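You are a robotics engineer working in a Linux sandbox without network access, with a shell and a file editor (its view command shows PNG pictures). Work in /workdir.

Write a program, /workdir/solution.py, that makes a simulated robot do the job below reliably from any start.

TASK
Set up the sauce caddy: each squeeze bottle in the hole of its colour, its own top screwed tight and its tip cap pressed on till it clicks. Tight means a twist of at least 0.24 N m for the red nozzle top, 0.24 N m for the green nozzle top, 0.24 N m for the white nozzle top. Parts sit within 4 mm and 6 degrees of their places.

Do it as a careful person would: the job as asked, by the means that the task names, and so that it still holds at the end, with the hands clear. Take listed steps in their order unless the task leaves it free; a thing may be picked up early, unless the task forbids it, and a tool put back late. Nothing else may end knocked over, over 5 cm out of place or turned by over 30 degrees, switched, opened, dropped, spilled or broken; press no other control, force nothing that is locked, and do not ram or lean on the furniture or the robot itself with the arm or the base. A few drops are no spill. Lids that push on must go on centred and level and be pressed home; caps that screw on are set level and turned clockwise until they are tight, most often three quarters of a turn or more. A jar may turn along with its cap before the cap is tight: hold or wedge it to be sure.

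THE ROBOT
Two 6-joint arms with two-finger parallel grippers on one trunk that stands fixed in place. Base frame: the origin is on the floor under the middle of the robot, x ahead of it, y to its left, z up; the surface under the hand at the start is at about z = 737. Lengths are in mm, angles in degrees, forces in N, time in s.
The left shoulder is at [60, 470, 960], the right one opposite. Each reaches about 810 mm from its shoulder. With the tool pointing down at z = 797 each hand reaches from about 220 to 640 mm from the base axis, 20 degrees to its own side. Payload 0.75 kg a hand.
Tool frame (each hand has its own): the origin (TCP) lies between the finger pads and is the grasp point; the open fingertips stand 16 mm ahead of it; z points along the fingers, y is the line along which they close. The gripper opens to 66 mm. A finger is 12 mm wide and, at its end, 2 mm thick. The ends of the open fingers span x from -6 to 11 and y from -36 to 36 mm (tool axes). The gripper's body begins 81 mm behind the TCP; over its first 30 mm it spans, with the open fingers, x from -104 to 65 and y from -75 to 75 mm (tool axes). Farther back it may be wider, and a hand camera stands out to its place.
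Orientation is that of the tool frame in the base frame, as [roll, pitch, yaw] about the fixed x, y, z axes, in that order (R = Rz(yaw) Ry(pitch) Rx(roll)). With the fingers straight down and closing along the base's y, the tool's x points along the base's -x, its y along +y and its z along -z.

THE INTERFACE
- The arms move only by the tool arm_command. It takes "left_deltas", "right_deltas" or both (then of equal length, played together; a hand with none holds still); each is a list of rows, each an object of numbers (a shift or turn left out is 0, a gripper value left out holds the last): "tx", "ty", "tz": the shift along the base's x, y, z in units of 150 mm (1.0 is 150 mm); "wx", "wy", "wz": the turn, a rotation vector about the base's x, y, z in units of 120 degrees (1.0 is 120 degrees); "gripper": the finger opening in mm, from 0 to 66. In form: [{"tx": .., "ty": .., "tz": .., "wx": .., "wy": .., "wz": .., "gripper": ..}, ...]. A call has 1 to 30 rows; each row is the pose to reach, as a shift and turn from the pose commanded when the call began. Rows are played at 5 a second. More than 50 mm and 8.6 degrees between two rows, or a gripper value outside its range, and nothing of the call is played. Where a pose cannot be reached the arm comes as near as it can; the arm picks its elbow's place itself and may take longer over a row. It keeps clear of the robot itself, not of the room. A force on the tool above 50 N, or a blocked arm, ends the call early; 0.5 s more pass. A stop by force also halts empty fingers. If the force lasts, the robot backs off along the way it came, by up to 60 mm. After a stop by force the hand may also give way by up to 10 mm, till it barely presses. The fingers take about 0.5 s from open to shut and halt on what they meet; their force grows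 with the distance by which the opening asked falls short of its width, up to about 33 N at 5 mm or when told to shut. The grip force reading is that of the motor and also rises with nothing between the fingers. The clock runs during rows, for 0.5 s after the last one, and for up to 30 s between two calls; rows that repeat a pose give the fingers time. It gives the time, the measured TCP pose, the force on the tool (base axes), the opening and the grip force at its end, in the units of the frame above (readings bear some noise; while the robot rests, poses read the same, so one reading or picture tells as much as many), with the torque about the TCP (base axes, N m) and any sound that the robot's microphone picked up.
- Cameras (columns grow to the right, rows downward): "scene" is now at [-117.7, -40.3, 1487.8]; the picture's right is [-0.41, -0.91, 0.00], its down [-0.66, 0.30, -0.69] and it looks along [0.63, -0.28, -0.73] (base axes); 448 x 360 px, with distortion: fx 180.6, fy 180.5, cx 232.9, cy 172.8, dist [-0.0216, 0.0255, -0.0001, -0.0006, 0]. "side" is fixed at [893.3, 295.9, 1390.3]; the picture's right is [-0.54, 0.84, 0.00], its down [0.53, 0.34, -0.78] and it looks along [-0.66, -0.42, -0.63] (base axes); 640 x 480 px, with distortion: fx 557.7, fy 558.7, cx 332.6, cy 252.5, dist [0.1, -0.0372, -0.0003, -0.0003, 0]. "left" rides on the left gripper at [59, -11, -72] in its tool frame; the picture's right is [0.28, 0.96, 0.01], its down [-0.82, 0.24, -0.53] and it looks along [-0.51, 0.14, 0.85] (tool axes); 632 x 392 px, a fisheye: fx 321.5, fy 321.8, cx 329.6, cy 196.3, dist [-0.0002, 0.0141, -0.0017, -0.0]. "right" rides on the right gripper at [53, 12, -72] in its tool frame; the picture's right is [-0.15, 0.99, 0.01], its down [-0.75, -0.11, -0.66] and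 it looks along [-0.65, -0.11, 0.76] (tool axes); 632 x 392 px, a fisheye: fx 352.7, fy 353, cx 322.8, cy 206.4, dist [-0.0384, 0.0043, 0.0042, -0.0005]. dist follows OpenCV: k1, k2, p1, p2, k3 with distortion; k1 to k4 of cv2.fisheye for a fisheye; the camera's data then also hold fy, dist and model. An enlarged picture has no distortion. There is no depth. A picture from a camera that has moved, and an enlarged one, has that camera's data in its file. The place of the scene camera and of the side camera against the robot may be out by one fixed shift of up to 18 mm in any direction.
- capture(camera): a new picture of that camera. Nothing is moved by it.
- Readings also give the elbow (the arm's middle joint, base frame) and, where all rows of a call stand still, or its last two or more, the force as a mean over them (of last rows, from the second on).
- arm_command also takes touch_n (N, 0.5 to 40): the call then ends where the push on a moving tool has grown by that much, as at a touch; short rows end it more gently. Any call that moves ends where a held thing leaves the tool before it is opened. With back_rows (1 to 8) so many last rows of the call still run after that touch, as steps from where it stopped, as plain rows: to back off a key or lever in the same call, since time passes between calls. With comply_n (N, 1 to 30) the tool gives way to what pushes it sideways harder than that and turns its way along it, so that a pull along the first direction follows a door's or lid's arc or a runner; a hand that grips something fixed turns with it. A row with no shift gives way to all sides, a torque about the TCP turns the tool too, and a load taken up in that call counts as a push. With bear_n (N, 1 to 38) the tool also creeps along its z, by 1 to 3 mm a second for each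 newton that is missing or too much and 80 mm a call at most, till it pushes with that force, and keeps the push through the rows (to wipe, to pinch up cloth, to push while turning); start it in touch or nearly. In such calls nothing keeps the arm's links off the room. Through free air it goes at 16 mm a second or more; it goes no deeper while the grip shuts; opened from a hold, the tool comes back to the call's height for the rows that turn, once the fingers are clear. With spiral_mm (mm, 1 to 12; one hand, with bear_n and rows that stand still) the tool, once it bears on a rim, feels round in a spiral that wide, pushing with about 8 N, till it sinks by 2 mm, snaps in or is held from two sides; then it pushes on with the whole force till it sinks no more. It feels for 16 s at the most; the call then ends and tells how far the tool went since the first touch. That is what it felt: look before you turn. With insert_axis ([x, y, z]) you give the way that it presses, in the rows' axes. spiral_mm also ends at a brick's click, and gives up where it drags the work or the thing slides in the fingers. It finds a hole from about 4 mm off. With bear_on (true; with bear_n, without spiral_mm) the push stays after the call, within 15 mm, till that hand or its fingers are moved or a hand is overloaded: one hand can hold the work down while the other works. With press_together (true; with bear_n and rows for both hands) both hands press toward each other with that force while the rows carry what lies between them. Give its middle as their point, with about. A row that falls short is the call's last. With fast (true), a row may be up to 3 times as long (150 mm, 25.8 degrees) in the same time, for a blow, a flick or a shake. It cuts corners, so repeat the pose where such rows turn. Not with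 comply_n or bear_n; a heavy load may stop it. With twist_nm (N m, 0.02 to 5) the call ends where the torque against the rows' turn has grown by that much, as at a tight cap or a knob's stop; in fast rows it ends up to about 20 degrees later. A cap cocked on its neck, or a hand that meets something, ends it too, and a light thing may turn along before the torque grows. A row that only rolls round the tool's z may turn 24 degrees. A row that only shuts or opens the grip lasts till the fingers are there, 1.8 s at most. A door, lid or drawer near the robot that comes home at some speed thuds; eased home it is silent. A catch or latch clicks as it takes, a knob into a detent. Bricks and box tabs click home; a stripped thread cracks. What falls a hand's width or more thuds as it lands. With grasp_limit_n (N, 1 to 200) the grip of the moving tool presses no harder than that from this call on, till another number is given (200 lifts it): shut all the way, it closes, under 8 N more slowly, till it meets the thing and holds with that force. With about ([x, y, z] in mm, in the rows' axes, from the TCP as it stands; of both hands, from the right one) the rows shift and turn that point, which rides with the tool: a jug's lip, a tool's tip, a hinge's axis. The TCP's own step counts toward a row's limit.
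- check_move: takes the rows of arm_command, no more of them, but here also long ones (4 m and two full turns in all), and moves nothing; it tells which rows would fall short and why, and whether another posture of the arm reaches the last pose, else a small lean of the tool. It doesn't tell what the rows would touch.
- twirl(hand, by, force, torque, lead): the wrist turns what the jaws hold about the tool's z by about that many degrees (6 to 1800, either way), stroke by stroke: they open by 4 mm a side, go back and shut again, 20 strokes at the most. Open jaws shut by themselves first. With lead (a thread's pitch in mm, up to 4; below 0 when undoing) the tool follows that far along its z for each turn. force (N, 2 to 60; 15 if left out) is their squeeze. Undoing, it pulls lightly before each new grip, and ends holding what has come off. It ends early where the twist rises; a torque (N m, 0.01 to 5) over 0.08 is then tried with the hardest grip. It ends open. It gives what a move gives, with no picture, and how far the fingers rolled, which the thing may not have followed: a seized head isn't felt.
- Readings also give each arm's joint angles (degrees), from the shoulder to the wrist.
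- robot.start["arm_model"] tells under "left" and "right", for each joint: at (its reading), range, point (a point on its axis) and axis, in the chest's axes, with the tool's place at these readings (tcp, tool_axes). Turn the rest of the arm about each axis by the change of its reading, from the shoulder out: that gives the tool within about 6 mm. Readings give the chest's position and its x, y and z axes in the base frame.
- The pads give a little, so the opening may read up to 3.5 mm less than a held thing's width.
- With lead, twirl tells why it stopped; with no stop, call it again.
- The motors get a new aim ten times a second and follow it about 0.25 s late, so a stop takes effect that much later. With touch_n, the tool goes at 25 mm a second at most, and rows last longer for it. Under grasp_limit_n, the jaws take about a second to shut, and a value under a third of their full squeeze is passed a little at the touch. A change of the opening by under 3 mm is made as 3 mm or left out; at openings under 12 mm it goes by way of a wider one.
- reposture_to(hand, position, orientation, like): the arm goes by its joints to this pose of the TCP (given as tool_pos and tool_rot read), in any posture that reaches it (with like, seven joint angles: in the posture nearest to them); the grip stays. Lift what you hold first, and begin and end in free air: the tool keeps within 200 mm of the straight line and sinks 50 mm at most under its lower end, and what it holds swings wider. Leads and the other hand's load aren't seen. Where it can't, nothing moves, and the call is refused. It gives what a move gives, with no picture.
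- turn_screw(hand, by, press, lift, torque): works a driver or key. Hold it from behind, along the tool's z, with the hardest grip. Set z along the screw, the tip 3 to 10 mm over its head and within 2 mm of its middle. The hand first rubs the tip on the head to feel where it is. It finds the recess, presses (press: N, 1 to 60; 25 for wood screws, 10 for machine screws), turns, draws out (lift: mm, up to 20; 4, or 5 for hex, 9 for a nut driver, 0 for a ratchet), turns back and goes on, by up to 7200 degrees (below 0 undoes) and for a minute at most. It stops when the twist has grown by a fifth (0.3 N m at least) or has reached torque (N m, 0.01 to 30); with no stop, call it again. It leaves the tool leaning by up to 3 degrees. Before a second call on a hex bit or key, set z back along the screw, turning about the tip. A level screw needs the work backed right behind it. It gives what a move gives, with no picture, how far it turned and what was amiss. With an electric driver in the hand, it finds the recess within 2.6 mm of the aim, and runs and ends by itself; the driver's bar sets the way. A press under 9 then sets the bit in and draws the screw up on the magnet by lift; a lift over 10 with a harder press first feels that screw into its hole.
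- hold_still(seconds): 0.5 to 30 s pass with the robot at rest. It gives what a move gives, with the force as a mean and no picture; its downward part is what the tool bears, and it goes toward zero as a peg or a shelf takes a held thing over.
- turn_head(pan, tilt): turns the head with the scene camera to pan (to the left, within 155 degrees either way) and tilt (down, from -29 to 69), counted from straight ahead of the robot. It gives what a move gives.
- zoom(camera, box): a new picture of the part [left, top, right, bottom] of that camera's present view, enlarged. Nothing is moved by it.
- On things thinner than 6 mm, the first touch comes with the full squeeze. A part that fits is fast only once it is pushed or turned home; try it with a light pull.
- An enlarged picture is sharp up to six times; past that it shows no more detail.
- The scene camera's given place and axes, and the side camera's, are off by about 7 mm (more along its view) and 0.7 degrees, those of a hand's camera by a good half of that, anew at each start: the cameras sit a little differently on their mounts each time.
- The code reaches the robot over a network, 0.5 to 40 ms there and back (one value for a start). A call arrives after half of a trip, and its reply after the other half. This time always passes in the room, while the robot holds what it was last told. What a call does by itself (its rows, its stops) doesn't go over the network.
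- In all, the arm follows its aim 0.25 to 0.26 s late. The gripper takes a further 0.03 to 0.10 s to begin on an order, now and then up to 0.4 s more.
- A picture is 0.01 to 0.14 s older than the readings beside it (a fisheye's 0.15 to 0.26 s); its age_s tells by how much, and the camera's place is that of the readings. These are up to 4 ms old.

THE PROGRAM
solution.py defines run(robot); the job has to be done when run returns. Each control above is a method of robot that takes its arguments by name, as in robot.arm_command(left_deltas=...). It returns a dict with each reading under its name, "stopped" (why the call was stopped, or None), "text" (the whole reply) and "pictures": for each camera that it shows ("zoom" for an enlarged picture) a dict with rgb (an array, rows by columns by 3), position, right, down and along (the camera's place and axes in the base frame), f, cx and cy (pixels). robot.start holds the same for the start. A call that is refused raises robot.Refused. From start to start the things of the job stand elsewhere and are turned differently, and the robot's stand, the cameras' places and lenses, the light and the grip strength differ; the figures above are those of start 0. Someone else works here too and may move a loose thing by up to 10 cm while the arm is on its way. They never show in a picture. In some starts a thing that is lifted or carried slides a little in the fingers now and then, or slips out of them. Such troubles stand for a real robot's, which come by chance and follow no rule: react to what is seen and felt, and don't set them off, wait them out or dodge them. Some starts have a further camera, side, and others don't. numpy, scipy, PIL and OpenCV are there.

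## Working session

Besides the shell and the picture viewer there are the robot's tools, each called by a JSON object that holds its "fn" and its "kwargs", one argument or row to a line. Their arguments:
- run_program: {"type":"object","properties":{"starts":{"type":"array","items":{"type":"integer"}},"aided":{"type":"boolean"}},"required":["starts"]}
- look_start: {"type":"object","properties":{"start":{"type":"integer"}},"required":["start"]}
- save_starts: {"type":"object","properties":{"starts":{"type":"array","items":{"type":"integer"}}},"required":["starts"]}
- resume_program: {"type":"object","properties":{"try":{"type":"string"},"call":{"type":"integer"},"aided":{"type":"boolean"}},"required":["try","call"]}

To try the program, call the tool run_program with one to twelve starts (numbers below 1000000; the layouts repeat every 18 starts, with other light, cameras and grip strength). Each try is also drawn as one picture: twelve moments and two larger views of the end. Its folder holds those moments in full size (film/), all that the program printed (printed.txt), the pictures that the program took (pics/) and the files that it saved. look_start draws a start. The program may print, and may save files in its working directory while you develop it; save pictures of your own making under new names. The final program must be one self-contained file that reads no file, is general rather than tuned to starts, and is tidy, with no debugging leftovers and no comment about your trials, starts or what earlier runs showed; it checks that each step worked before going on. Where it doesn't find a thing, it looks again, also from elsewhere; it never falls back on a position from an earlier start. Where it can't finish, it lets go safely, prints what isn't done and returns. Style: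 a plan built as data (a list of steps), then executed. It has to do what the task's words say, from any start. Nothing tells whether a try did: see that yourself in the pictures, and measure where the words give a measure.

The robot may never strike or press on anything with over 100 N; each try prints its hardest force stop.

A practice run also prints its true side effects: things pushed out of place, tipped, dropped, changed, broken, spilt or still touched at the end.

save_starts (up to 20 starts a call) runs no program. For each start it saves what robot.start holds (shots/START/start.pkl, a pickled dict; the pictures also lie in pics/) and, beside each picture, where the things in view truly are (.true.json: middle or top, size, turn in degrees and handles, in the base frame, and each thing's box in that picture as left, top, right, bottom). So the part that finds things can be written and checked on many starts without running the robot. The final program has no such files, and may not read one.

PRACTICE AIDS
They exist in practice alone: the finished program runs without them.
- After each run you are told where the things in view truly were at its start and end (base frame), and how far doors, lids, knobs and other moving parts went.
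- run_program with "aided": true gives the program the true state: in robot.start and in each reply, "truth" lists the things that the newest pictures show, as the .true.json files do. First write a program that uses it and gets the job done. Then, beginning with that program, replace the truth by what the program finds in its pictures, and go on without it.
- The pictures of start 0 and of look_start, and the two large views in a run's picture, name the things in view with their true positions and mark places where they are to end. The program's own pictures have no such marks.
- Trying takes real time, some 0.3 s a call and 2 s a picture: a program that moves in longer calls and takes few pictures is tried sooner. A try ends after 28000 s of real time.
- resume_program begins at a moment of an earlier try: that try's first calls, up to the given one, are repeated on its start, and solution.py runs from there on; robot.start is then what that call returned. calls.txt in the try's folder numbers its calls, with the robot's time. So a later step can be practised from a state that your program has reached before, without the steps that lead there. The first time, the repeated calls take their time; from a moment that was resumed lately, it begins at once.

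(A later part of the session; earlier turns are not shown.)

```bash
cd /workdir && ls dev dev/src runs && wc -l dev/src/*.py dev/*.py && cat dev/build.sh
```

```text
dev:
a1.py
a2.py
armdata.pkl
build.sh
c1.py
c2.py
c3.py
c4.py
c5.py
cad0.py
e1.py
e2.py
e3.py
e4.py
e5.py
e6.py
f1.py
fing.py
fing2.py
fing3.py
geo.py
lay.py
m.png
m2.png
mock.py
mont.py
mounts.py
pnp.py
scene0.png
scene1.png
side0.png
side1.png
src
util.py
xlib.py

dev/src:
10_geom.py
20_shapes.py
30_view.py
40_arm.py
50_belief.py
60_rig.py
70_plan.py
base0.py
dbg.py
vis0.py

runs:
002_start0
003_start0
004_start0
005_start0
005_start1
005_start2
005_start3
006_start0
006_start1
007_start0
008_start0
009_start0
010_start0
   111 dev/src/10_geom.py
   121 dev/src/20_shapes.py
   207 dev/src/30_view.py
    78 dev/src/40_arm.py
    86 dev/src/50_belief.py
   209 dev/src/60_rig.py
   153 dev/src/70_plan.py
   107 dev/src/base0.py
    47 dev/src/dbg.py
    69 dev/src/vis0.py
     8 dev/a1.py
     6 dev/a2.py
    16 dev/c1.py
    46 dev/c2.py
    15 dev/c3.py
    42 dev/c4.py
     5 dev/c5.py
     8 dev/cad0.py
    16 dev/e1.py
    15 dev/e2.py
    31 dev/e3.py
    17 dev/e4.py
    10 dev/e5.py
    21 dev/e6.py
    23 dev/f1.py
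    13 dev/fing.py
    42 dev/fing2.py
    47 dev/fing3.py
    44 dev/geo.py
     9 dev/lay.py
    26 dev/mock.py
    12 dev/mont.py
     9 dev/mounts.py
    38 dev/pnp.py
    33 dev/util.py
    56 dev/xlib.py
  1796 total
#!/bin/bash
# build.sh [exp.py | dbg | final]
cd /workdir
case "$1" in
  final) cat dev/src/[1-9][0-9]_*.py > solution.py ;;
  dbg) cat dev/src/[1-9][0-9]_*.py dev/src/dbg.py dev/src/dbgrun.py > solution.py ;;
  *) cat dev/src/[1-8][0-9]_*.py dev/src/dbg.py "$@" > solution.py ;;
esac
python3 -m py_compile solution.py && wc -l solution.py
```

```bash
cd /workdir && cat dev/src/10_geom.py dev/src/20_shapes.py dev/src/30_view.py
```

```text
import math
from collections import namedtuple
from itertools import product

import cv2
import numpy as np


# ---------------------------------------------------------------- geometry (mm, degrees)

X, Y, Z = np.eye(3)


def norm(v):
    return float(np.linalg.norm(v))


def unit(v):
    v = np.asarray(v, float)
    return v / (np.linalg.norm(v, axis=-1, keepdims=True) + 1e-12)


def wrap(angle):
    return (angle + 180.0) % 360.0 - 180.0


def heading(v):
    return math.degrees(math.atan2(v[1], v[0]))


def angle(a, b):
    return math.degrees(math.acos(np.clip(unit(a) @ unit(b), -1, 1)))


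def turn(vector):
    """Rotation matrix of a rotation vector."""
    return cv2.Rodrigues(np.radians(np.asarray(vector, float)))[0]


def turn_vector(R):
    skew = np.array([R[2, 1] - R[1, 2], R[0, 2] - R[2, 0], R[1, 0] - R[0, 1]]) / 2
    return unit(skew) * math.degrees(math.atan2(norm(skew), (np.trace(R) - 1) / 2))


def swing(a, b):
    """The least rotation that takes direction a to direction b."""
    return turn(unit(np.cross(a, b) + 1e-9 * np.cross(a, [1, 2, 3])) * angle(a, b))


def axis_turn(first, second, deg):
    """Rotation matrices, one or many, that turn one axis toward another."""
    c, s = np.cos(np.radians(deg)), np.sin(np.radians(deg))
    R = np.zeros(np.shape(deg) + (3, 3)) + np.eye(3)
    R[..., first, first], R[..., first, second], R[..., second, first], R[..., second, second] = c, -s, s, c
    return R


def ry(deg):
    return axis_turn(2, 0, deg)


def rz(deg):
    return axis_turn(0, 1, deg)


class Pose:
    """A place p and axes R; `a @ b` chains poses and `a(points)` maps points."""

    def __init__(self, p=(0, 0, 0), R=np.eye(3)):
        self.p, self.R = np.array(p, float), np.array(R, float)

    def __matmul__(self, other):
        return Pose(self(other.p), self.R @ other.R)

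    def __call__(self, points):
        return np.asarray(points, float) @ self.R.T + self.p

    def __add__(self, shift):
        return Pose(self.p + shift, self.R)

    @property
    def inv(self):
        return Pose(-self.p @ self.R, self.R.T)

    @property
    def axis(self):
        return self.R[:, 2]

    def turned(self, R, about):
        return Pose(about + R @ (self.p - about), R @ self.R)

    def nudged(self, step):
        return Pose(self.p + step[:3], turn(step[3:]) @ self.R)

    def gap(self, other):
        """Shift and rotation vector that lead to the other pose."""
        return np.r_[other.p - self.p, turn_vector(other.R @ self.R.T)]


def from_angles(roll, pitch, yaw):
    return rz(yaw) @ ry(pitch) @ axis_turn(1, 2, roll)


def to_angles(R):
    return [heading([R[2, 2], R[2, 1]]), math.degrees(math.asin(np.clip(-R[2, 0], -1, 1))), heading(R[:, 0])]


def pointing(azimuth, tilt, roll=0.0):
    """Tool axes with the fingers `tilt` off straight down toward `azimuth`, rolled about themselves."""
    return rz(azimuth) @ ry(180 - tilt) @ rz(roll)


# ---------------------------------------------------------------- shapes of the parts

Contour = namedtuple("Contour", "points tangents inward")


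class Lathe:
    """A turned part: its profile as (radius, height, samples on the side above) and its sharp rings."""

    def __init__(self, profile, rings, cylinders):
        self.solids = [((-r, -r, low), (r, r, high), True) for r, low, high in cylinders]
        self.hull = np.array([rz(phi) @ [r, 0, h] for r, low, high in cylinders for phi in range(0, 360, 45)
                              for h in np.linspace(low, high, 2 + int((high - low) / 30))])
        self.r, self.h, counts = np.array(profile, float).T
        self.radius, self.height = self.r.max(), self.h.max()
        self.middle = np.array([0, 0, self.height / 2])
        self.size = math.hypot(2 * self.radius, self.height)
        self.rings = np.vstack([np.c_[np.full((n, 2), (r, h)), (np.arange(n) + 0.5) * 2 * np.pi / n]
                                for r, h, n in rings])
        sides = []
        for i, n in enumerate(counts[:-1].astype(int)):
            dr, dh = self.r[i + 1] - self.r[i], self.h[i + 1] - self.h[i]
            sides += [(self.r[i] + t * dr, self.h[i] + t * dh, dr / dh, side)
                      for t in (np.arange(n) + 0.5) / max(n, 1) for side in (1, -1)]
        self.sides = np.array(sides)

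    def contour(self, pose, eye):
        """The outline and the sharp rings as far as they can be seen from `eye`."""
        local = pose.inv(eye)
        facing = Pose(pose.p, pose.R @ rz(heading(local)))
        r, h, slope, side = self.sides.T
        cosine = (r + slope * (local[2] - h)) / (math.hypot(*local[:2]) + 1e-6)
        phi = np.r_[self.rings[:, 2], side * np.arccos(np.clip(cosine, -1, 1))]
        r, h, n = np.r_[self.rings[:, 0], r], np.r_[self.rings[:, 1], h], len(self.rings)
        c, s = np.cos(phi), np.sin(phi)
        points = facing(np.c_[r * c, r * s, h])
        tangents = np.r_[np.c_[-s, c, 0 * c][:n], unit(np.c_[slope * c[n:], slope * s[n:], np.ones(len(slope))])]
        inward = np.c_[-c, -s, 0.1 * np.sign(self.height / 2 - h)]
        seen = np.r_[np.ones(n, bool), np.abs(cosine) < 1] & ~self.hides(pose, eye, points, self.size)
        return Contour(points[seen], (tangents @ facing.R.T)[seen], (inward @ facing.R.T)[seen])

    def hides(self, pose, eye, points, within=None, margin=-0.12):
        """Which points lie behind this part."""
        points, eye = pose.inv(points), pose.inv(eye)
        way = unit(eye - points)
        if within:
            steps = np.linspace(0.08, 1, 24)[None] ** 2 * within
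        else:
            steps = ((self.middle - points) * way).sum(1)[:, None] + np.linspace(-0.5, 0.5, 32) * self.size
        at = points[:, None] + way[:, None] * steps[..., None]
        wall = np.interp(at[..., 2], self.h, self.r + margin, left=0, right=0)
        return ((np.hypot(at[..., 0], at[..., 1]) < wall) & (steps > 0)).any(1)


class Caddy:
    """The caddy: x runs along its holes, z = 0 is its underside."""
    PLATE, FLOOR, HOLE_RADIUS = 51.0, 6.0, 28.05
    HOLES = np.array([[x, 10.0, 0] for x in (-82, 0, 82)]) + [0, 0, PLATE]
    LABELS = HOLES + [0, -46.8, 0.7]
    BOXES = [((-140, -52, 0), (-131, 52, 66)), ((131, -52, 0), (140, 52, 66)), ((-131, -52, 44), (131, 52, PLATE))]
    solids = [((-140, -52, 0), (140, 52, PLATE)), ((-168, -52, 0), (-130, 52, 67)), ((130, -52, 0), (168, 52, 67))]
    middle, size, radius = np.array([0, 0, PLATE]), 200.0, 52.0

    def __init__(self):
        phi = np.linspace(0, 2 * np.pi, 36, endpoint=False)
        ring = np.c_[np.cos(phi), np.sin(phi), 0 * phi]
        lines = [((-125, y, self.PLATE), (125, y, self.PLATE)) for y in (-52, 52)]
        lines += [((x, -48, 65.6), (x, 48, 65.6)) for x in (-139.5, 139.5)]
        for label, side in product(self.LABELS, (1, -1)):
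            lines += [(label + [-29, 11.5 * side, 0], label + [29, 11.5 * side, 0]),
                      (label + [32 * side, -8, 0], label + [32 * side, 8, 0])]
        parts = [(hole + self.HOLE_RADIUS * ring, np.cross(Z, ring)) for hole in self.HOLES]
        for a, b in lines:
            points = np.linspace(a, b, int(norm(np.subtract(b, a)) / 7) + 2)
            parts.append((points, np.tile(unit(np.subtract(b, a)), (len(points), 1))))
        self.points, self.tangents = (np.vstack(column) for column in zip(*parts))

    def contour(self, pose, eye):
        points, tangents = pose(self.points), self.tangents @ pose.R.T
        seen = ~self.hides(pose, eye, points)
        return Contour(points[seen], tangents[seen], np.cross(pose.axis, tangents[seen]))

    def hides(self, pose, eye, points, margin=0.0):
        points = pose.inv(points)
        way = unit(pose.inv(eye) - points) + 1e-9
        hidden = np.zeros(len(points), bool)
        for low, high in self.BOXES:
            a, b = (np.subtract(low, margin - 0.7) - points) / way, (np.add(high, margin - 0.7) - points) / way
            hidden |= np.maximum(np.minimum(a, b).max(1), 0) < np.maximum(a, b).min(1)
        return hidden


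class Fingers:
    """The edges of both fingers that their own camera sees against the background."""
    EDGES = [((8.5, -0.07, 15.3), (-1.3, -0.12, 15.3), 6, (0, 1, -1)),
             ((-1.3, -0.12, 15.3), (-19.35, 4.94, -35), 20, (1, 1, 0)),
             ((8.5, 2.04, 15.3), (14.03, 14.08, -12), 16, (-1, -1, 0))]
    middle, size = np.zeros(3), 50.0

    def __init__(self, opening):
        parts = []
        for (a, b, n, inward), side in product(self.EDGES, ([1, 1, 1], [1, -1, 1])):
            a, b = (a + Y * opening / 2) * side, (b + Y * opening / 2) * side
            parts.append((np.linspace(a, b, n + 2)[1:-1], [unit(b - a)] * n, [np.multiply(inward, side)] * n))
        self.points, self.tangents, self.inward = (np.vstack(column) for column in zip(*parts))

    def contour(self, pose, eye):
        return Contour(pose(self.points), self.tangents @ pose.R.T, self.inward @ pose.R.T)


BOTTLE = Lathe([(27, 0, 30), (27, 106.5, 5), (19, 116, 7), (19, 132, 0)],
               [(27, 0, 40), (27, 106.5, 24), (19, 116, 30), (19, 132, 60), (17.7, 132.01, 30)],
               [(27, 0, 112), (19, 112, 132)])
TOP = Lathe([(23, 0, 7), (23, 15, 0), (22.6, 15.6, 0), (10.8, 15.61, 12), (5.8, 35.6, 0), (3.45, 35.61, 7),
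             (3.45, 45.8, 0), (2.6, 47, 0)],
            [(23, 0, 40), (22.6, 15.6, 80), (10.8, 15.61, 36), (5.8, 35.6, 20), (3.45, 45.8, 14)],
            [(23, 0, 15.6), (9, 15.6, 47)])
CAP = Lathe([(7, 0, 14), (7, 13.6, 3), (6.6, 16, 4), (4.5, 18.2, 0), (0, 19, 0)],
            [(7, 0, 40), (3.7, -0.01, 16), (7, 13.6, 10), (4.5, 18.2, 20)], [(7, 0, 19)])
CADDY = Caddy()


# ---------------------------------------------------------------- pictures and the fitting of shapes to them

Fit = namedtuple("Fit", "pose score info count")


def soft(x):
    return 0.5 + 0.5 * np.tanh(x)


class View:
    """One picture with its lens and the pose of its camera."""

    def __init__(self, picture, pose=None):
        self.rgb = picture["rgb"]
        self.pose = pose or self.stated_pose(picture)
        self.focal = np.array([picture["f"], picture.get("fy", picture["f"])])
        self.centre = np.array([picture["cx"], picture["cy"]])
        self.dist, self.fisheye = picture.get("dist"), picture.get("model") == "fisheye"
        self.size = np.array(self.rgb.shape[1::-1])
        self.blocked = np.zeros(self.rgb.shape[:2], np.uint8)
        self.cache = {}

    @staticmethod
    def stated_pose(picture):
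        u, _, v = np.linalg.svd(np.array([picture["right"], picture["down"], picture["along"]], float).T)
        return Pose(picture["position"], u @ v)

    @property
    def eye(self):
        return self.pose.p

    def stretch(self, square):
        if self.dist is None:
            return 1.0
        return np.polyval(np.r_[1, self.dist[:4 if self.fisheye else 2]][::-1], np.minimum(square, 4))

    def project(self, points):
        q = (np.asarray(points, float) - self.eye) @ self.pose.R
        if self.fisheye:
            across = np.hypot(q[..., :1], q[..., 1:2]) + 1e-9
            flat = q[..., :2] * np.arctan2(across, q[..., 2:]) / across
        else:
            flat = q[..., :2] / np.maximum(q[..., 2:], 1.0)
        return self.centre + self.focal * flat * self.stretch((flat * flat).sum(-1, keepdims=True))

    def ray(self, pixels):
        flat = (np.asarray(pixels, float) - self.centre) / self.focal
        seen = off = np.linalg.norm(flat, axis=-1, keepdims=True) + 1e-9
        for _ in range(6):
            off = seen / self.stretch(off * off)
        off = off if self.fisheye else np.arctan(off)
        return np.concatenate([flat / seen * np.sin(off), np.cos(off)], -1) @ self.pose.R.T

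    def on_plane(self, pixels, height):
        ray = self.ray(pixels)
        return self.eye + ray * (height - self.eye[2]) / np.minimum(ray[..., 2:], -1e-3)

    def scale(self, point):
        """Pixels to the millimetre at a point."""
        return norm(self.project(point + np.eye(3)) - self.project(point)) / math.sqrt(2)

    def shows(self, pixels, border=3):
        inside = ((pixels >= border) & (pixels < self.size - border)).all(-1)
        col, row = np.clip(pixels, 0, self.size - 1).astype(int).T
        return inside & (self.blocked[row, col] == 0)

    def tones(self, blur):
        """Brightness and stressed colour, in which edges are sought."""
        if blur not in self.cache:
            light = cv2.GaussianBlur((self.rgb.astype(np.float32) / 128) ** 1.6, (0, 0), blur)
            mean = light.mean(2, keepdims=True)
            self.cache[blur] = np.dstack([mean + 0.06, 1.6 * (light - mean)])
        return self.cache[blur]

    def colour(self, name):
        """How far each pixel has the named colour, from 0 to 1."""
        if name not in self.cache:
            r, g, b = np.log(cv2.GaussianBlur(self.rgb.astype(np.float32), (0, 0), 1.0) + 6).transpose(2, 0, 1)
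            self.cache[name] = {
                "red": lambda: soft((r - g - 0.35 - 0.45 * np.clip(g - b, 0, 1)) / 0.12),
                "green": lambda: soft((g - r - 0.22) / 0.1) * soft((g - b - 0.12) / 0.08),
                "white": lambda: soft((0.45 - (r + g) / 2 + b) / 0.12) * soft((0.33 - abs(r - g)) / 0.08)
                * soft((g - 3.9) / 0.3),
                "dark": lambda: soft((4.3 - np.maximum(r, g)) / 0.3),
                None: lambda: np.ones_like(r)}[name]()
        return self.cache[name]

    def edge_maps(self, shrink, colour):
        """For 16 directions of the normal: how clear an edge with the colour on its inner side is."""
        if (shrink, colour) not in self.cache:
            size = tuple(self.size // shrink)
            small = [cv2.resize(image[:size[1] * shrink, :size[0] * shrink], size, interpolation=cv2.INTER_AREA)
                     for image in (self.tones(max(0.8, 0.5 * shrink)), self.colour(colour), self.blocked)]
            gx, gy = (cv2.Sobel(small[0], cv2.CV_32F, *order) / small[0][..., :1] / 12 for order in ((1, 0), (0, 1)))
            xx, xy, yy = (gx * gx).sum(2), (gx * gy).sum(2), (gy * gy).sum(2)
            maps = []
            for phi in np.arange(16) * np.pi / 8:
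                c, s = math.cos(phi), math.sin(phi)
                along = np.sqrt(np.maximum(c * c * xx + 2 * c * s * xy + s * s * yy, 0) + 1e-12)
                clear = along / (along + 0.035) * (along * along / (xx + yy + 1e-9)) ** 2
                inner = cv2.warpAffine(small[1], np.float32([[1, 0, -1.5 * c], [0, 1, -1.5 * s]]), size)
                maps.append(np.where(small[2] > 0, 0.2, clear * (0.25 + 0.75 * inner)).astype(np.float32))
            self.cache[shrink, colour] = np.array(maps)
        return self.cache[shrink, colour]

    def trace(self, contour, covers=()):
        """The contour's uncovered points with their pixels and inward normals."""
        points, tangents, inward = contour
        free = np.ones(len(points), bool)
        for shape, pose in covers:
            free &= ~shape.hides(pose, self.eye, points, margin=0.8)
        points, tangents, inward = points[free], tangents[free], inward[free]
        pixels = self.project(points)
        normals = unit(self.project(points + 0.2 * tangents) - pixels)[:, ::-1] * [1, -1]
        flip = ((self.project(points + inward) - pixels) * normals).sum(1) < 0
        return points, pixels, np.where(flip[:, None], -normals, normals)

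    def nearest_edges(self, pixels, normals, reach, blur, colour):
        """For each pixel, how far along its normal the likeliest edge lies, and how clear that is."""
        steps = np.arange(-reach - 2, reach + 3, dtype=float)
        line = pixels[:, None] + steps[:, None] * normals[:, None]

        def sample(image, shift):
            at = (line + shift[:, None]).astype(np.float32)
            return cv2.remap(image, at[..., 0], at[..., 1], cv2.INTER_LINEAR, borderMode=cv2.BORDER_REPLICATE)

        tones = sum(sample(self.tones(blur), k * blur * normals[:, ::-1] * [1, -1]) for k in (-2, 0, 2))
        slope = np.linalg.norm(tones[:, 2:] - tones[:, :-2], axis=2) * blur
        inner = sample(self.colour(colour), (1.5 + blur) * normals)[:, 2:-2]
        left, mid, right = slope[:, :-2], slope[:, 1:-1], slope[:, 2:]
        clear = ((mid >= left) & (mid > right)) * mid / (mid + 0.09 * tones[:, 2:-2, 0]) * (0.3 + 0.7 * inner)
        best = np.arange(len(pixels)), (clear * np.exp(-1.5 * (steps[2:-2] / reach) ** 2)).argmax(1)
        bend = np.minimum(left[best] - 2 * mid[best] + right[best], -1e-9)
        return steps[2:-2][best[1]] + np.clip(0.5 * (left[best] - right[best]) / bend, -0.5, 0.5), clear[best]


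def match(view, shape, colour, guesses, spread, covers=(), keep=3):
    """Slides each guessed pose's contour over the picture; gives the best poses and the step in pixels."""
    scale = view.scale(guesses[0](shape.middle))
    shrink = int(np.clip(round(scale * min(shape.size, 120) / 70), 1, 8))
    reach = int(min(spread * scale / shrink, 150)) + 2
    pad = 2 * reach
    maps = np.pad(view.edge_maps(shrink, colour), ((0, 0), (pad, pad), (pad, pad)), constant_values=0.15)
    rows, cols = np.mgrid[-reach:reach + 1, -reach:reach + 1]
    near = (1 - 0.15 * (rows ** 2 + cols ** 2) / reach ** 2).astype(np.float32)
    found = []
    for pose in guesses:
        _, pixels, normals = view.trace(shape.contour(pose, view.eye), covers)
        corner = np.round((pixels + 0.5) / shrink - 0.5).astype(int) + pad - reach
        inside = ((corner >= 0) & (corner + pad < maps.shape[:0:-1])).all(1)
        bins = np.round(np.arctan2(normals[:, 1], normals[:, 0]) * 8 / np.pi).astype(int) % 16
        total = np.full(near.shape, 0.15 * (~inside).sum(), np.float32)
        for k, (col, row) in zip(bins[inside], corner[inside]):
            total += maps[k, row:row + pad + 1, col:col + pad + 1]
        total *= near / max(len(pixels), 20)
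        middle = pose(shape.middle)
        for _ in range(2):
            row, col = np.unravel_index(total.argmax(), total.shape)
            ray = view.ray(view.project(middle) + shrink * np.array([col - reach, row - reach]))
            found.append((total[row, col], pose + (view.eye + ray * norm(middle - view.eye) - middle)))
            total[max(row - 3, 0):row + 4, max(col - 3, 0):col + 4] = 0
    return [pose for _, pose in sorted(found, key=lambda item: -item[0])[:keep]], shrink


def refine(view, shape, colour, pose, prior, firmness, coarse=2, covers=()):
    """Pulls a shape's contour onto the picture's edges; `firmness` (6 x 6) ties it to the `prior` pose."""
    stages = [(2 * coarse + 3, max(1.0, 0.6 * coarse))] * 2 + [(coarse + 3, max(1.0, 0.4 * coarse))] * 2
    for reach, blur in stages + [(3, 1.0)] * 3:
        points, pixels, normals = view.trace(shape.contour(pose, view.eye), covers)
        shown = view.shows(pixels)
        if shown.sum() < 15:
            return Fit(pose, 0.0, np.zeros((6, 6)), 0)
        points, pixels, normals = points[shown], pixels[shown], normals[shown]
        miss, clear = view.nearest_edges(pixels, normals, reach, blur, colour)
        middle = pose(shape.middle)
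        pull = np.stack([((view.project(points + 0.1 * e) - pixels) * normals).sum(1) for e in np.eye(3)], 1) / 0.1
        slope = np.c_[pull, np.cross(points - middle, pull) * math.pi / 180]
        back = Pose(middle, pose.R).gap(Pose(prior(shape.middle), prior.R))
        step, noise = np.zeros(6), max(0.7, reach / 4)
        for _ in range(5):
            weight = clear / (1 + ((miss - slope @ step) / noise) ** 2) / noise ** 2 * min(1, 25 / len(miss))
            info = slope.T @ (slope * weight[:, None])
            step = np.linalg.solve(info + firmness, slope.T @ (weight * miss) + firmness @ back)
        pose = pose.turned(turn(step[3:]), middle) + step[:3]
    score = float(np.mean(clear * np.exp(-0.5 * ((miss - slope @ step) / max(0.9, 0.35 * coarse)) ** 2)))
    return Fit(pose, score, info, len(miss))


def locate(view, shape, colour, guess, doubt, covers=(), turns=None):
    """The best fit of a shape near a guess whose middle and turn have the covariance `doubt`."""
    middle = guess(shape.middle)
    sight, distance = unit(middle - view.eye), norm(middle - view.eye)
    flat = np.eye(3) - np.outer(sight, sight)
    spread = 3 * math.sqrt(np.linalg.eigvalsh(flat @ doubt[:3, :3] @ flat)[-1]) + 1.5
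    depth = 2.5 * math.sqrt(sight @ doubt[:3, :3] @ sight)
    layers = int(min(depth / (0.045 * distance) + 0.5, 4))
    if turns is None:
        rolls = int(min(0.6 * math.sqrt(sight @ doubt[3:, 3:] @ sight), 4))
        turns = [turn(4 * k * sight) for k in sorted(range(-rolls, rolls + 1), key=abs)]
    guesses = [guess.turned(R, middle) + sight * depth * k / max(layers, 1)
               for k in sorted(range(-layers, layers + 1), key=abs) for R in turns]
    starts, shrink = match(view, shape, colour, guesses, spread, covers, keep=3 if len(guesses) < 8 else 5)
    firmness = np.linalg.inv(4 * doubt + 0.25 * np.eye(6))
    fits = [refine(view, shape, colour, start, Pose(middle - start.R @ shape.middle, start.R), firmness, shrink, covers)
            for start in starts]
    return max(fits, key=lambda fit: fit.score * min(1, fit.count / 40))
```

```bash
cd /workdir && cat dev/src/40_arm.py dev/src/50_belief.py dev/src/60_rig.py
```

```text
# ---------------------------------------------------------------- the arms

class Arm:
    """Kinematics and readings of one arm. A posture is six joint angles."""
    LOW, HIGH = np.array([-175, -104, 2, -175, -105, -175.0]), np.array([175, 70, 178, 175, 126, 175.0])
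    UPPER, FORE, HAND = np.array([60, 0, 300.0]), 300.0, 199.7

    def __init__(self, side, start):
        self.side, self.sign = side, 1 if side == "left" else -1
        self.shoulder = np.array([60.0, 470.0 * self.sign, 960.0])
        self.signs = np.array([-self.sign, 1, 1, -self.sign, 1, -self.sign])
        self.lead = np.zeros(6)  # how far each motor's aim is ahead of its joint
        self.read(start)
        self.lens = View(start["pictures"][side])
        self.mount = self.reading.inv @ self.lens.pose

    def read(self, reply):
        s = self.side
        self.reading = Pose(reply[s + "_tool_pos"], from_angles(*reply[s + "_tool_rot"]))
        self.opening = reply[s + "_grip_width"]
        self.q = np.delete(reply[s + "_joint angles"], 2) * self.signs
        tool = self.tool(self.q)
        slope = np.array([tool.gap(self.tool(self.q + 0.01 * e)) for e in np.eye(6)]).T / 0.01
        self.q = self.q + np.linalg.solve(slope.T @ slope + np.eye(6), slope.T @ tool.gap(self.reading))

    def links(self, q):
        """Places and axes of the upper arm, the forearm and the tool, for one or many postures."""
        q = np.asarray(q, float).T
        upper = rz(q[0]) @ ry(q[1])
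        fore = upper @ ry(q[2])
        tool = fore @ rz(q[3]) @ ry(q[4]) @ rz(q[5])
        elbow = self.shoulder + upper @ self.UPPER
        tcp = elbow + self.FORE * fore[..., 2] + self.HAND * tool[..., 2]
        return (self.shoulder + 0 * elbow, upper), (elbow, fore), (tcp, tool)

    def tool(self, q):
        return Pose(*self.links(q)[2])

    def postures(self, pose, margin=2.0):
        """The postures with the elbow up that bring the tool to a pose."""
        wrist = pose.p - self.HAND * pose.axis - self.shoulder
        far, upper, kink = norm(wrist), norm(self.UPPER), angle(self.UPPER, Z)
        if not 120 < far < upper + self.FORE - 1.5 * margin:
            return []
        bend = math.degrees(math.acos((far ** 2 - upper ** 2 - self.FORE ** 2) / (2 * upper * self.FORE)))
        rise = math.degrees(math.acos((far ** 2 + upper ** 2 - self.FORE ** 2) / (2 * upper * far)))
        arm = [heading(wrist), angle(wrist, Z) - rise - kink, bend + kink]
        M = (rz(arm[0]) @ ry(arm[1] + arm[2])).T @ pose.R
        roll, pitch, spin = heading(M[:, 2]), angle(M[:, 2], Z), heading([-M[2, 0], M[2, 1]])
        both = np.r_[arm, roll, pitch, spin], np.r_[arm, wrap(roll + 180), -pitch, wrap(spin + 180)]
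        return [q for q in both if (q > self.LOW + margin).all() and (q < self.HIGH - margin).all()]

    def nearest(self, pose, q, margin=0.5):
        return min(self.postures(pose, margin), key=lambda other: np.abs(other - q).sum(), default=None)

    def band(self, q):
        """How far each aim must lead before its joint moves; the shoulder's friction grows with its load."""
        _, (elbow, fore), (tcp, _) = self.links(q)
        out = np.array([elbow, elbow + self.FORE * fore[:, 2], tcp]) - self.shoulder
        return np.array([0.13, 0.4 + abs([1, 1, 0.35] @ out @ rz(q[0])[:, 0]) / 1050, 0.38, 0.1, 0.2, 0.14])

    def aims(self, path):
        """What to tell the motors so that the joints follow a path in spite of their friction."""
        aims, last, lead = [], self.q, self.lead
        for q in path:
            ahead = np.where(np.abs(q - last) > 0.04, self.band(q) * np.sign(q - last), lead)
            if not aims and np.abs(ahead - lead).max() > 0.5:
                aims.append(last + ahead)
            aims.append(q + ahead)
            last, lead = q, ahead
        return aims

    def note_move(self, before, aim):
        """Keeps track of the leads: a joint that went the way it was led is at the edge of its band."""
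        band, lead = self.band(self.q), aim - self.q
        self.lead = np.where((self.q - before) * np.sign(lead) > 0.15, band * np.sign(lead), np.clip(lead, -band, band))


# ---------------------------------------------------------------- what is known, and how surely

class Belief:
    """A Kalman filter over named six-number values: poses, and the errors of an arm's joints."""

    def __init__(self):
        self.values, self.slots, self.cov, self.used = {}, {}, np.zeros((0, 0)), set()

    def __getitem__(self, key):
        self.used.add(key)
        return self.values[key]

    def put(self, key, value, spread):
        """Starts a value afresh."""
        if key not in self.slots:
            self.slots[key] = slice(len(self.cov), len(self.cov) + 6)
            self.cov = np.pad(self.cov, (0, 6))
        self.values[key] = value
        self.cov[self.slots[key]] = self.cov[:, self.slots[key]] = 0
        self.loosen(key, spread)

    def loosen(self, key, spread):
        self.cov[self.slots[key], self.slots[key]] += np.diag(np.square(spread)) if np.ndim(spread) == 1 else spread

    def fade(self, key, kept, spread):
        """Lets a passing error die away while a new one takes its place."""
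        self.values[key] = self.values[key] * kept
        self.cov[self.slots[key]] *= kept[:, None]
        self.cov[:, self.slots[key]] *= kept
        self.loosen(key, spread * np.sqrt(1 - kept ** 2))

    def nudge(self, key, step):
        value = self.values[key]
        self.values[key] = value.nudged(step) if isinstance(value, Pose) else value + step

    def slope(self, function):
        """A pose that depends on the values, and how it changes with each of them."""
        self.used = set()
        pose, slope = function(), np.zeros((6, len(self.cov)))
        for key, i in product(list(self.used), range(6)):
            value = self.values[key]
            self.nudge(key, 0.01 * np.eye(6)[i])
            slope[:, self.slots[key].start + i] = pose.gap(function()) / 0.01
            self.values[key] = value
        return pose, slope

    def doubt(self, function):
        slope = self.slope(function)[1]
        return slope @ self.cov @ slope.T

    def rebase(self, key, function):
        """Replaces a pose by one that follows from the present values."""
        self.values[key], slope = self.slope(function)
        change = np.eye(len(self.cov))
        change[self.slots[key]] = slope
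        self.cov = change @ self.cov @ change.T

    def observe(self, function, seen, info, gate):
        """Takes in a measured pose unless it is more of a surprise than `gate`; gives that surprise."""
        weights, axes = np.linalg.eigh((info + info.T) / 2)
        root = (axes * np.sqrt(np.maximum(weights, 0))).T
        before, step = dict(self.values), np.zeros(len(self.cov))
        for _ in range(2):
            pose, slope = self.slope(function)
            slope = root @ slope
            miss = root @ pose.gap(seen) + slope @ step
            inverse = np.linalg.inv(slope @ self.cov @ slope.T + np.eye(6))
            surprise, gain = math.sqrt(miss @ inverse @ miss), self.cov @ slope.T @ inverse
            self.values, step = dict(before), gain @ miss
            if surprise > gate:
                return surprise
            for key, slot in self.slots.items():
                self.nudge(key, step[slot])
        self.cov -= gain @ slope @ self.cov
        self.cov = (self.cov + self.cov.T) / 2
        return surprise


class Thing:
    """A part of the job. Its pose is kept relative to its parent: the room (None), an arm or another thing."""

    def __init__(self, name, shape, colour=None):
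        self.name, self.shape, self.colour = name, shape, colour
        self.parent, self.known = None, False


# ---------------------------------------------------------------- moving and looking

class Trouble(Exception):
    """A step did not work out."""


def centred(shape, pose):
    return Pose(pose(shape.middle), pose.R)


def stretched(across, along, axis):
    """Covariance with one spread across an axis and another along it."""
    return across ** 2 * np.eye(3) + (along ** 2 - across ** 2) * np.outer(axis, axis)


def stacked(shift, tilt):
    return np.block([[shift, np.zeros((3, 3))], [np.zeros((3, 3)), tilt]])


class Rig:
    """The robot with its estimate of itself and of the things."""
    JOINT_ERROR, JOINT_PLAY = np.array([1.3, 0.6, 0.6, 3.2, 1.6, 2.6]), np.array([0.04, 0.05, 0.08, 0.15, 0.15, 0.15])
    FINGER = np.array([(x, y, z) for z, xs, ys in [(16, (-2, 9), (-0.3, 2.4)), (-12, (-12, 15), (2, 15)),
                                                   (-35, (-20, 21), (4, 26)), (-62, (-28, 24), (6, 32))]
                       for x in xs for y in ys], float)

    def __init__(self, robot):
        self.robot, self.belief, self.things = robot, Belief(), []
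        self.left, self.right = self.arms = Arm("left", robot.start), Arm("right", robot.start)
        self.head = View(robot.start["pictures"]["scene"])
        self.belief.put("scene", Pose(), [8, 8, 12, 0.6, 0.6, 0.6])
        for arm in self.arms:
            self.belief.put((arm, "error"), np.zeros(6), self.JOINT_ERROR)
            self.belief.put((arm, "play"), np.zeros(6), self.JOINT_PLAY)
            self.belief.put((arm, "mount"), Pose(), [2.5, 2.5, 7, 0.25, 0.25, 0.25])

    # where things truly are

    def error(self, arm):
        return self.belief[arm, "error"] + self.belief[arm, "play"]

    def posture(self, arm):
        return arm.q + self.error(arm)

    def pose(self, item):
        """The estimated true pose of an arm's tool or of a thing."""
        if item is None:
            return Pose()
        if isinstance(item, Arm):
            return item.tool(self.posture(item))
        return self.pose(item.parent) @ self.belief[item]

    def camera(self, arm):
        """The estimated true pose of an arm's camera, or of the scene camera for None."""
        if arm is None:
            return self.head.pose @ self.belief["scene"]
        return self.pose(arm) @ arm.mount @ self.belief[arm, "mount"]

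    def place(self, thing, pose, across, along, tilt):
        """Starts the estimate of a loose thing afresh."""
        thing.parent, thing.known = None, True
        self.belief.put(thing, pose, stacked(stretched(across, along, Z), tilt ** 2 * np.eye(3)))

    def hand_over(self, thing, parent, shift=0.5, tilt=1.0):
        """From now on the thing moves with another parent."""
        self.belief.rebase(thing, lambda: self.pose(parent).inv @ self.pose(thing))
        thing.parent = parent
        self.unsettle(thing, shift, tilt)

    def unsettle(self, thing, shift, tilt):
        """The thing may have shifted and turned about its middle."""
        lever = np.eye(6)
        lever[:3, 3:] = np.cross(self.belief[thing].R @ thing.shape.middle, np.eye(3)).T * math.pi / 180
        self.belief.loosen(thing, lever @ np.diag(np.square([shift] * 3 + [tilt] * 3)) @ lever.T)

    # moving

    def call(self, control, **arguments):
        reply = getattr(self.robot, control)(**arguments)
        for arm in self.arms:
            before = arm.q
            arm.read(reply)
            self.belief.fade((arm, "play"), np.exp(-np.abs(arm.q - before) / 3), self.JOINT_PLAY)
        return reply

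    def command(self, arm, steps, opening=None, **options):
        """Plays rows, each a shift and turn from the present aim."""
        rows = [dict(zip(("tx", "ty", "tz", "wx", "wy", "wz"), map(float, step / np.repeat([150, 120], 3))))
                for step in steps]
        if opening is not None:
            rows[0]["gripper"] = float(opening)
        return self.call("arm_command", **{arm.side + "_deltas": rows}, **options)

    def grip(self, arm, opening, **options):
        return self.command(arm, np.zeros((2, 6)), opening, **options)

    def follow(self, arm, path, **options):
        """Takes the arm through true postures; gives the last reply."""
        start, poses = arm.tool(arm.q + arm.lead), []
        aims = [arm.q + arm.lead] + arm.aims([q - self.error(arm) for q in path])
        for a, b in zip(aims, aims[1:]):
            gap = arm.tool(a).gap(arm.tool(b))
            count = int(max(norm(gap[:3]) / 42, norm(gap[3:]) / 7.5)) + 1
            poses += [arm.tool(q) for q in np.linspace(a, b, count + 1)[1:]]
        poses.append(poses[-1])
        before = arm.q
        for mark in range(0, len(poses), 30):
            reply = self.command(arm, [start.gap(pose) for pose in poses[mark:mark + 30]], **options)
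            start = poses[mark:mark + 30][-1]
            if reply["stopped"]:
                break
        arm.note_move(before, aims[-1])
        return reply

    def line(self, arm, start, pose, step=8.0):
        """Postures along the straight way from a posture to a pose, or None if the arm can't go there."""
        here, path = arm.tool(start), [start]
        gap = here.gap(pose)
        count = int(max(norm(gap[:3]) / step, norm(gap[3:]) * 4 / step)) + 1
        for share in np.arange(1, count + 1) / count:
            q = arm.nearest(here.nudged(share * gap), path[-1])
            if q is None or np.abs(q - path[-1]).max() > 12 + step:
                return None
            path.append(q)
        return path[1:]

    def glide(self, arm, pose, step=8.0, **options):
        path = self.line(arm, self.posture(arm), pose, step)
        if path is None:
            raise Trouble(f"the {arm.side} arm can't reach that far")
        return self.follow(arm, path, **options)

    def settle(self, arm, pose, within=0.6, tries=6, **options):
        """Glides to a pose and corrects what the soft joints leave over."""
        for _ in range(tries):
            gap = self.pose(arm).gap(pose)
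            if norm(gap[:3]) < within and norm(gap[3:]) < within:
                return True
            self.glide(arm, pose, **options)
        return False

    # looking

    def picture(self, arm, point=None, radius=None):
        """A picture from an arm's camera or the scene camera, enlarged about a point if one is given."""
        name, lens = (arm.side, arm.lens) if arm else ("scene", self.head)
        pose = self.camera(arm)
        if point is not None:
            at = lens.pose(pose.inv(point))
            half = np.clip(radius * lens.scale(at), lens.size[0] / 12, None) * np.array([1, 1 if arm else 0.8])
            middle = np.clip(lens.project(at), np.minimum(half, lens.size / 2), np.maximum(lens.size - half, lens.size / 2))
        if point is None or half[0] > 0.3 * lens.size[0]:
            view = View(self.robot.capture(camera=name)["pictures"][name], pose)
        else:
            box = [int(round(v)) for v in np.r_[middle - half, middle + half]]
            view = View(self.robot.zoom(camera=name, box=box)["pictures"]["zoom"], pose)
        view.arm = arm
        return view

    def mask_fingers(self, view):
        if view.arm:
            for side, near in product(([1, 1, 1], [1, -1, 1]), (0, 4, 8)):
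                corners = self.pose(view.arm)((self.FINGER[near:near + 8] + Y * view.arm.opening / 2) * side)
                points = np.linspace(corners[:, None], corners[None], 5).reshape(-1, 3)
                pixels = np.clip(view.project(points), -4000, 4000).astype(np.int32)
                cv2.fillConvexPoly(view.blocked, cv2.convexHull(pixels), 1)
            view.blocked = cv2.dilate(view.blocked, np.ones((7, 7), np.uint8))

    def doubt(self, arm, shape, where):
        """Covariance, in the room's axes, of a shape's middle and turn as a camera will find them."""
        axes = stacked(*[self.camera(arm).R] * 2)
        return axes @ self.belief.doubt(lambda: self.camera(arm).inv @ centred(shape, where())) @ axes.T

    def measure(self, view, shape, colour, where, covers=(), least=0.42, gate=5.0, turns=None):
        """Fits a shape near where it should be and takes the result in; gives the fit, or None."""
        view.pose = self.camera(view.arm)
        fit = locate(view, shape, colour, where(), self.doubt(view.arm, shape, where), covers, turns)
        if fit.score < least or fit.count < 30:
            return None
        seen = view.pose.inv @ centred(shape, fit.pose)
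        blur = norm(seen.p) / view.focal[0]
        floor = stacked(stretched(0.08 + 0.15 * blur, (0.002 + 0.25 * blur / shape.size) * norm(seen.p), unit(seen.p)),
                        (0.15 + 15 * blur / shape.size) ** 2 * np.eye(3))
        axes = stacked(*[view.pose.R] * 2)
        info = axes.T @ fit.info @ axes
        surprise = self.belief.observe(lambda: self.camera(view.arm).inv @ centred(shape, where()), seen,
                                       np.linalg.solve(np.eye(6) + info @ floor, info), gate)
        return fit if surprise <= gate else None

    def check(self, view, thing, **options):
        """Measures a thing in a picture that is already taken."""
        view.pose = self.camera(view.arm)
        covers = [(other.shape, self.pose(other)) for other in self.things if other.known and other is not thing
                  and norm(self.pose(other).p - self.pose(thing).p) < 350]
        return self.measure(view, thing.shape, thing.colour, lambda: self.pose(thing), covers, **options)

    def sight(self, arm, thing, **options):
        """Takes an enlarged picture of a thing and measures it there."""
        spread = math.sqrt(np.linalg.eigvalsh(self.doubt(arm, thing.shape, lambda: self.pose(thing))[:3, :3])[-1])
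        view = self.picture(arm, self.pose(thing)(thing.shape.middle), 0.55 * thing.shape.size + 2.5 * spread + 3)
        self.mask_fingers(view)
        return self.check(view, thing, **options)

    def sight_fingers(self, arm):
        """Finds how the camera truly sits on its hand."""
        view = self.picture(arm, self.pose(arm)(5 * Z), arm.opening / 2 + 16)
        return self.measure(view, Fingers(arm.opening), "dark", lambda: self.pose(arm), least=0.6)
```

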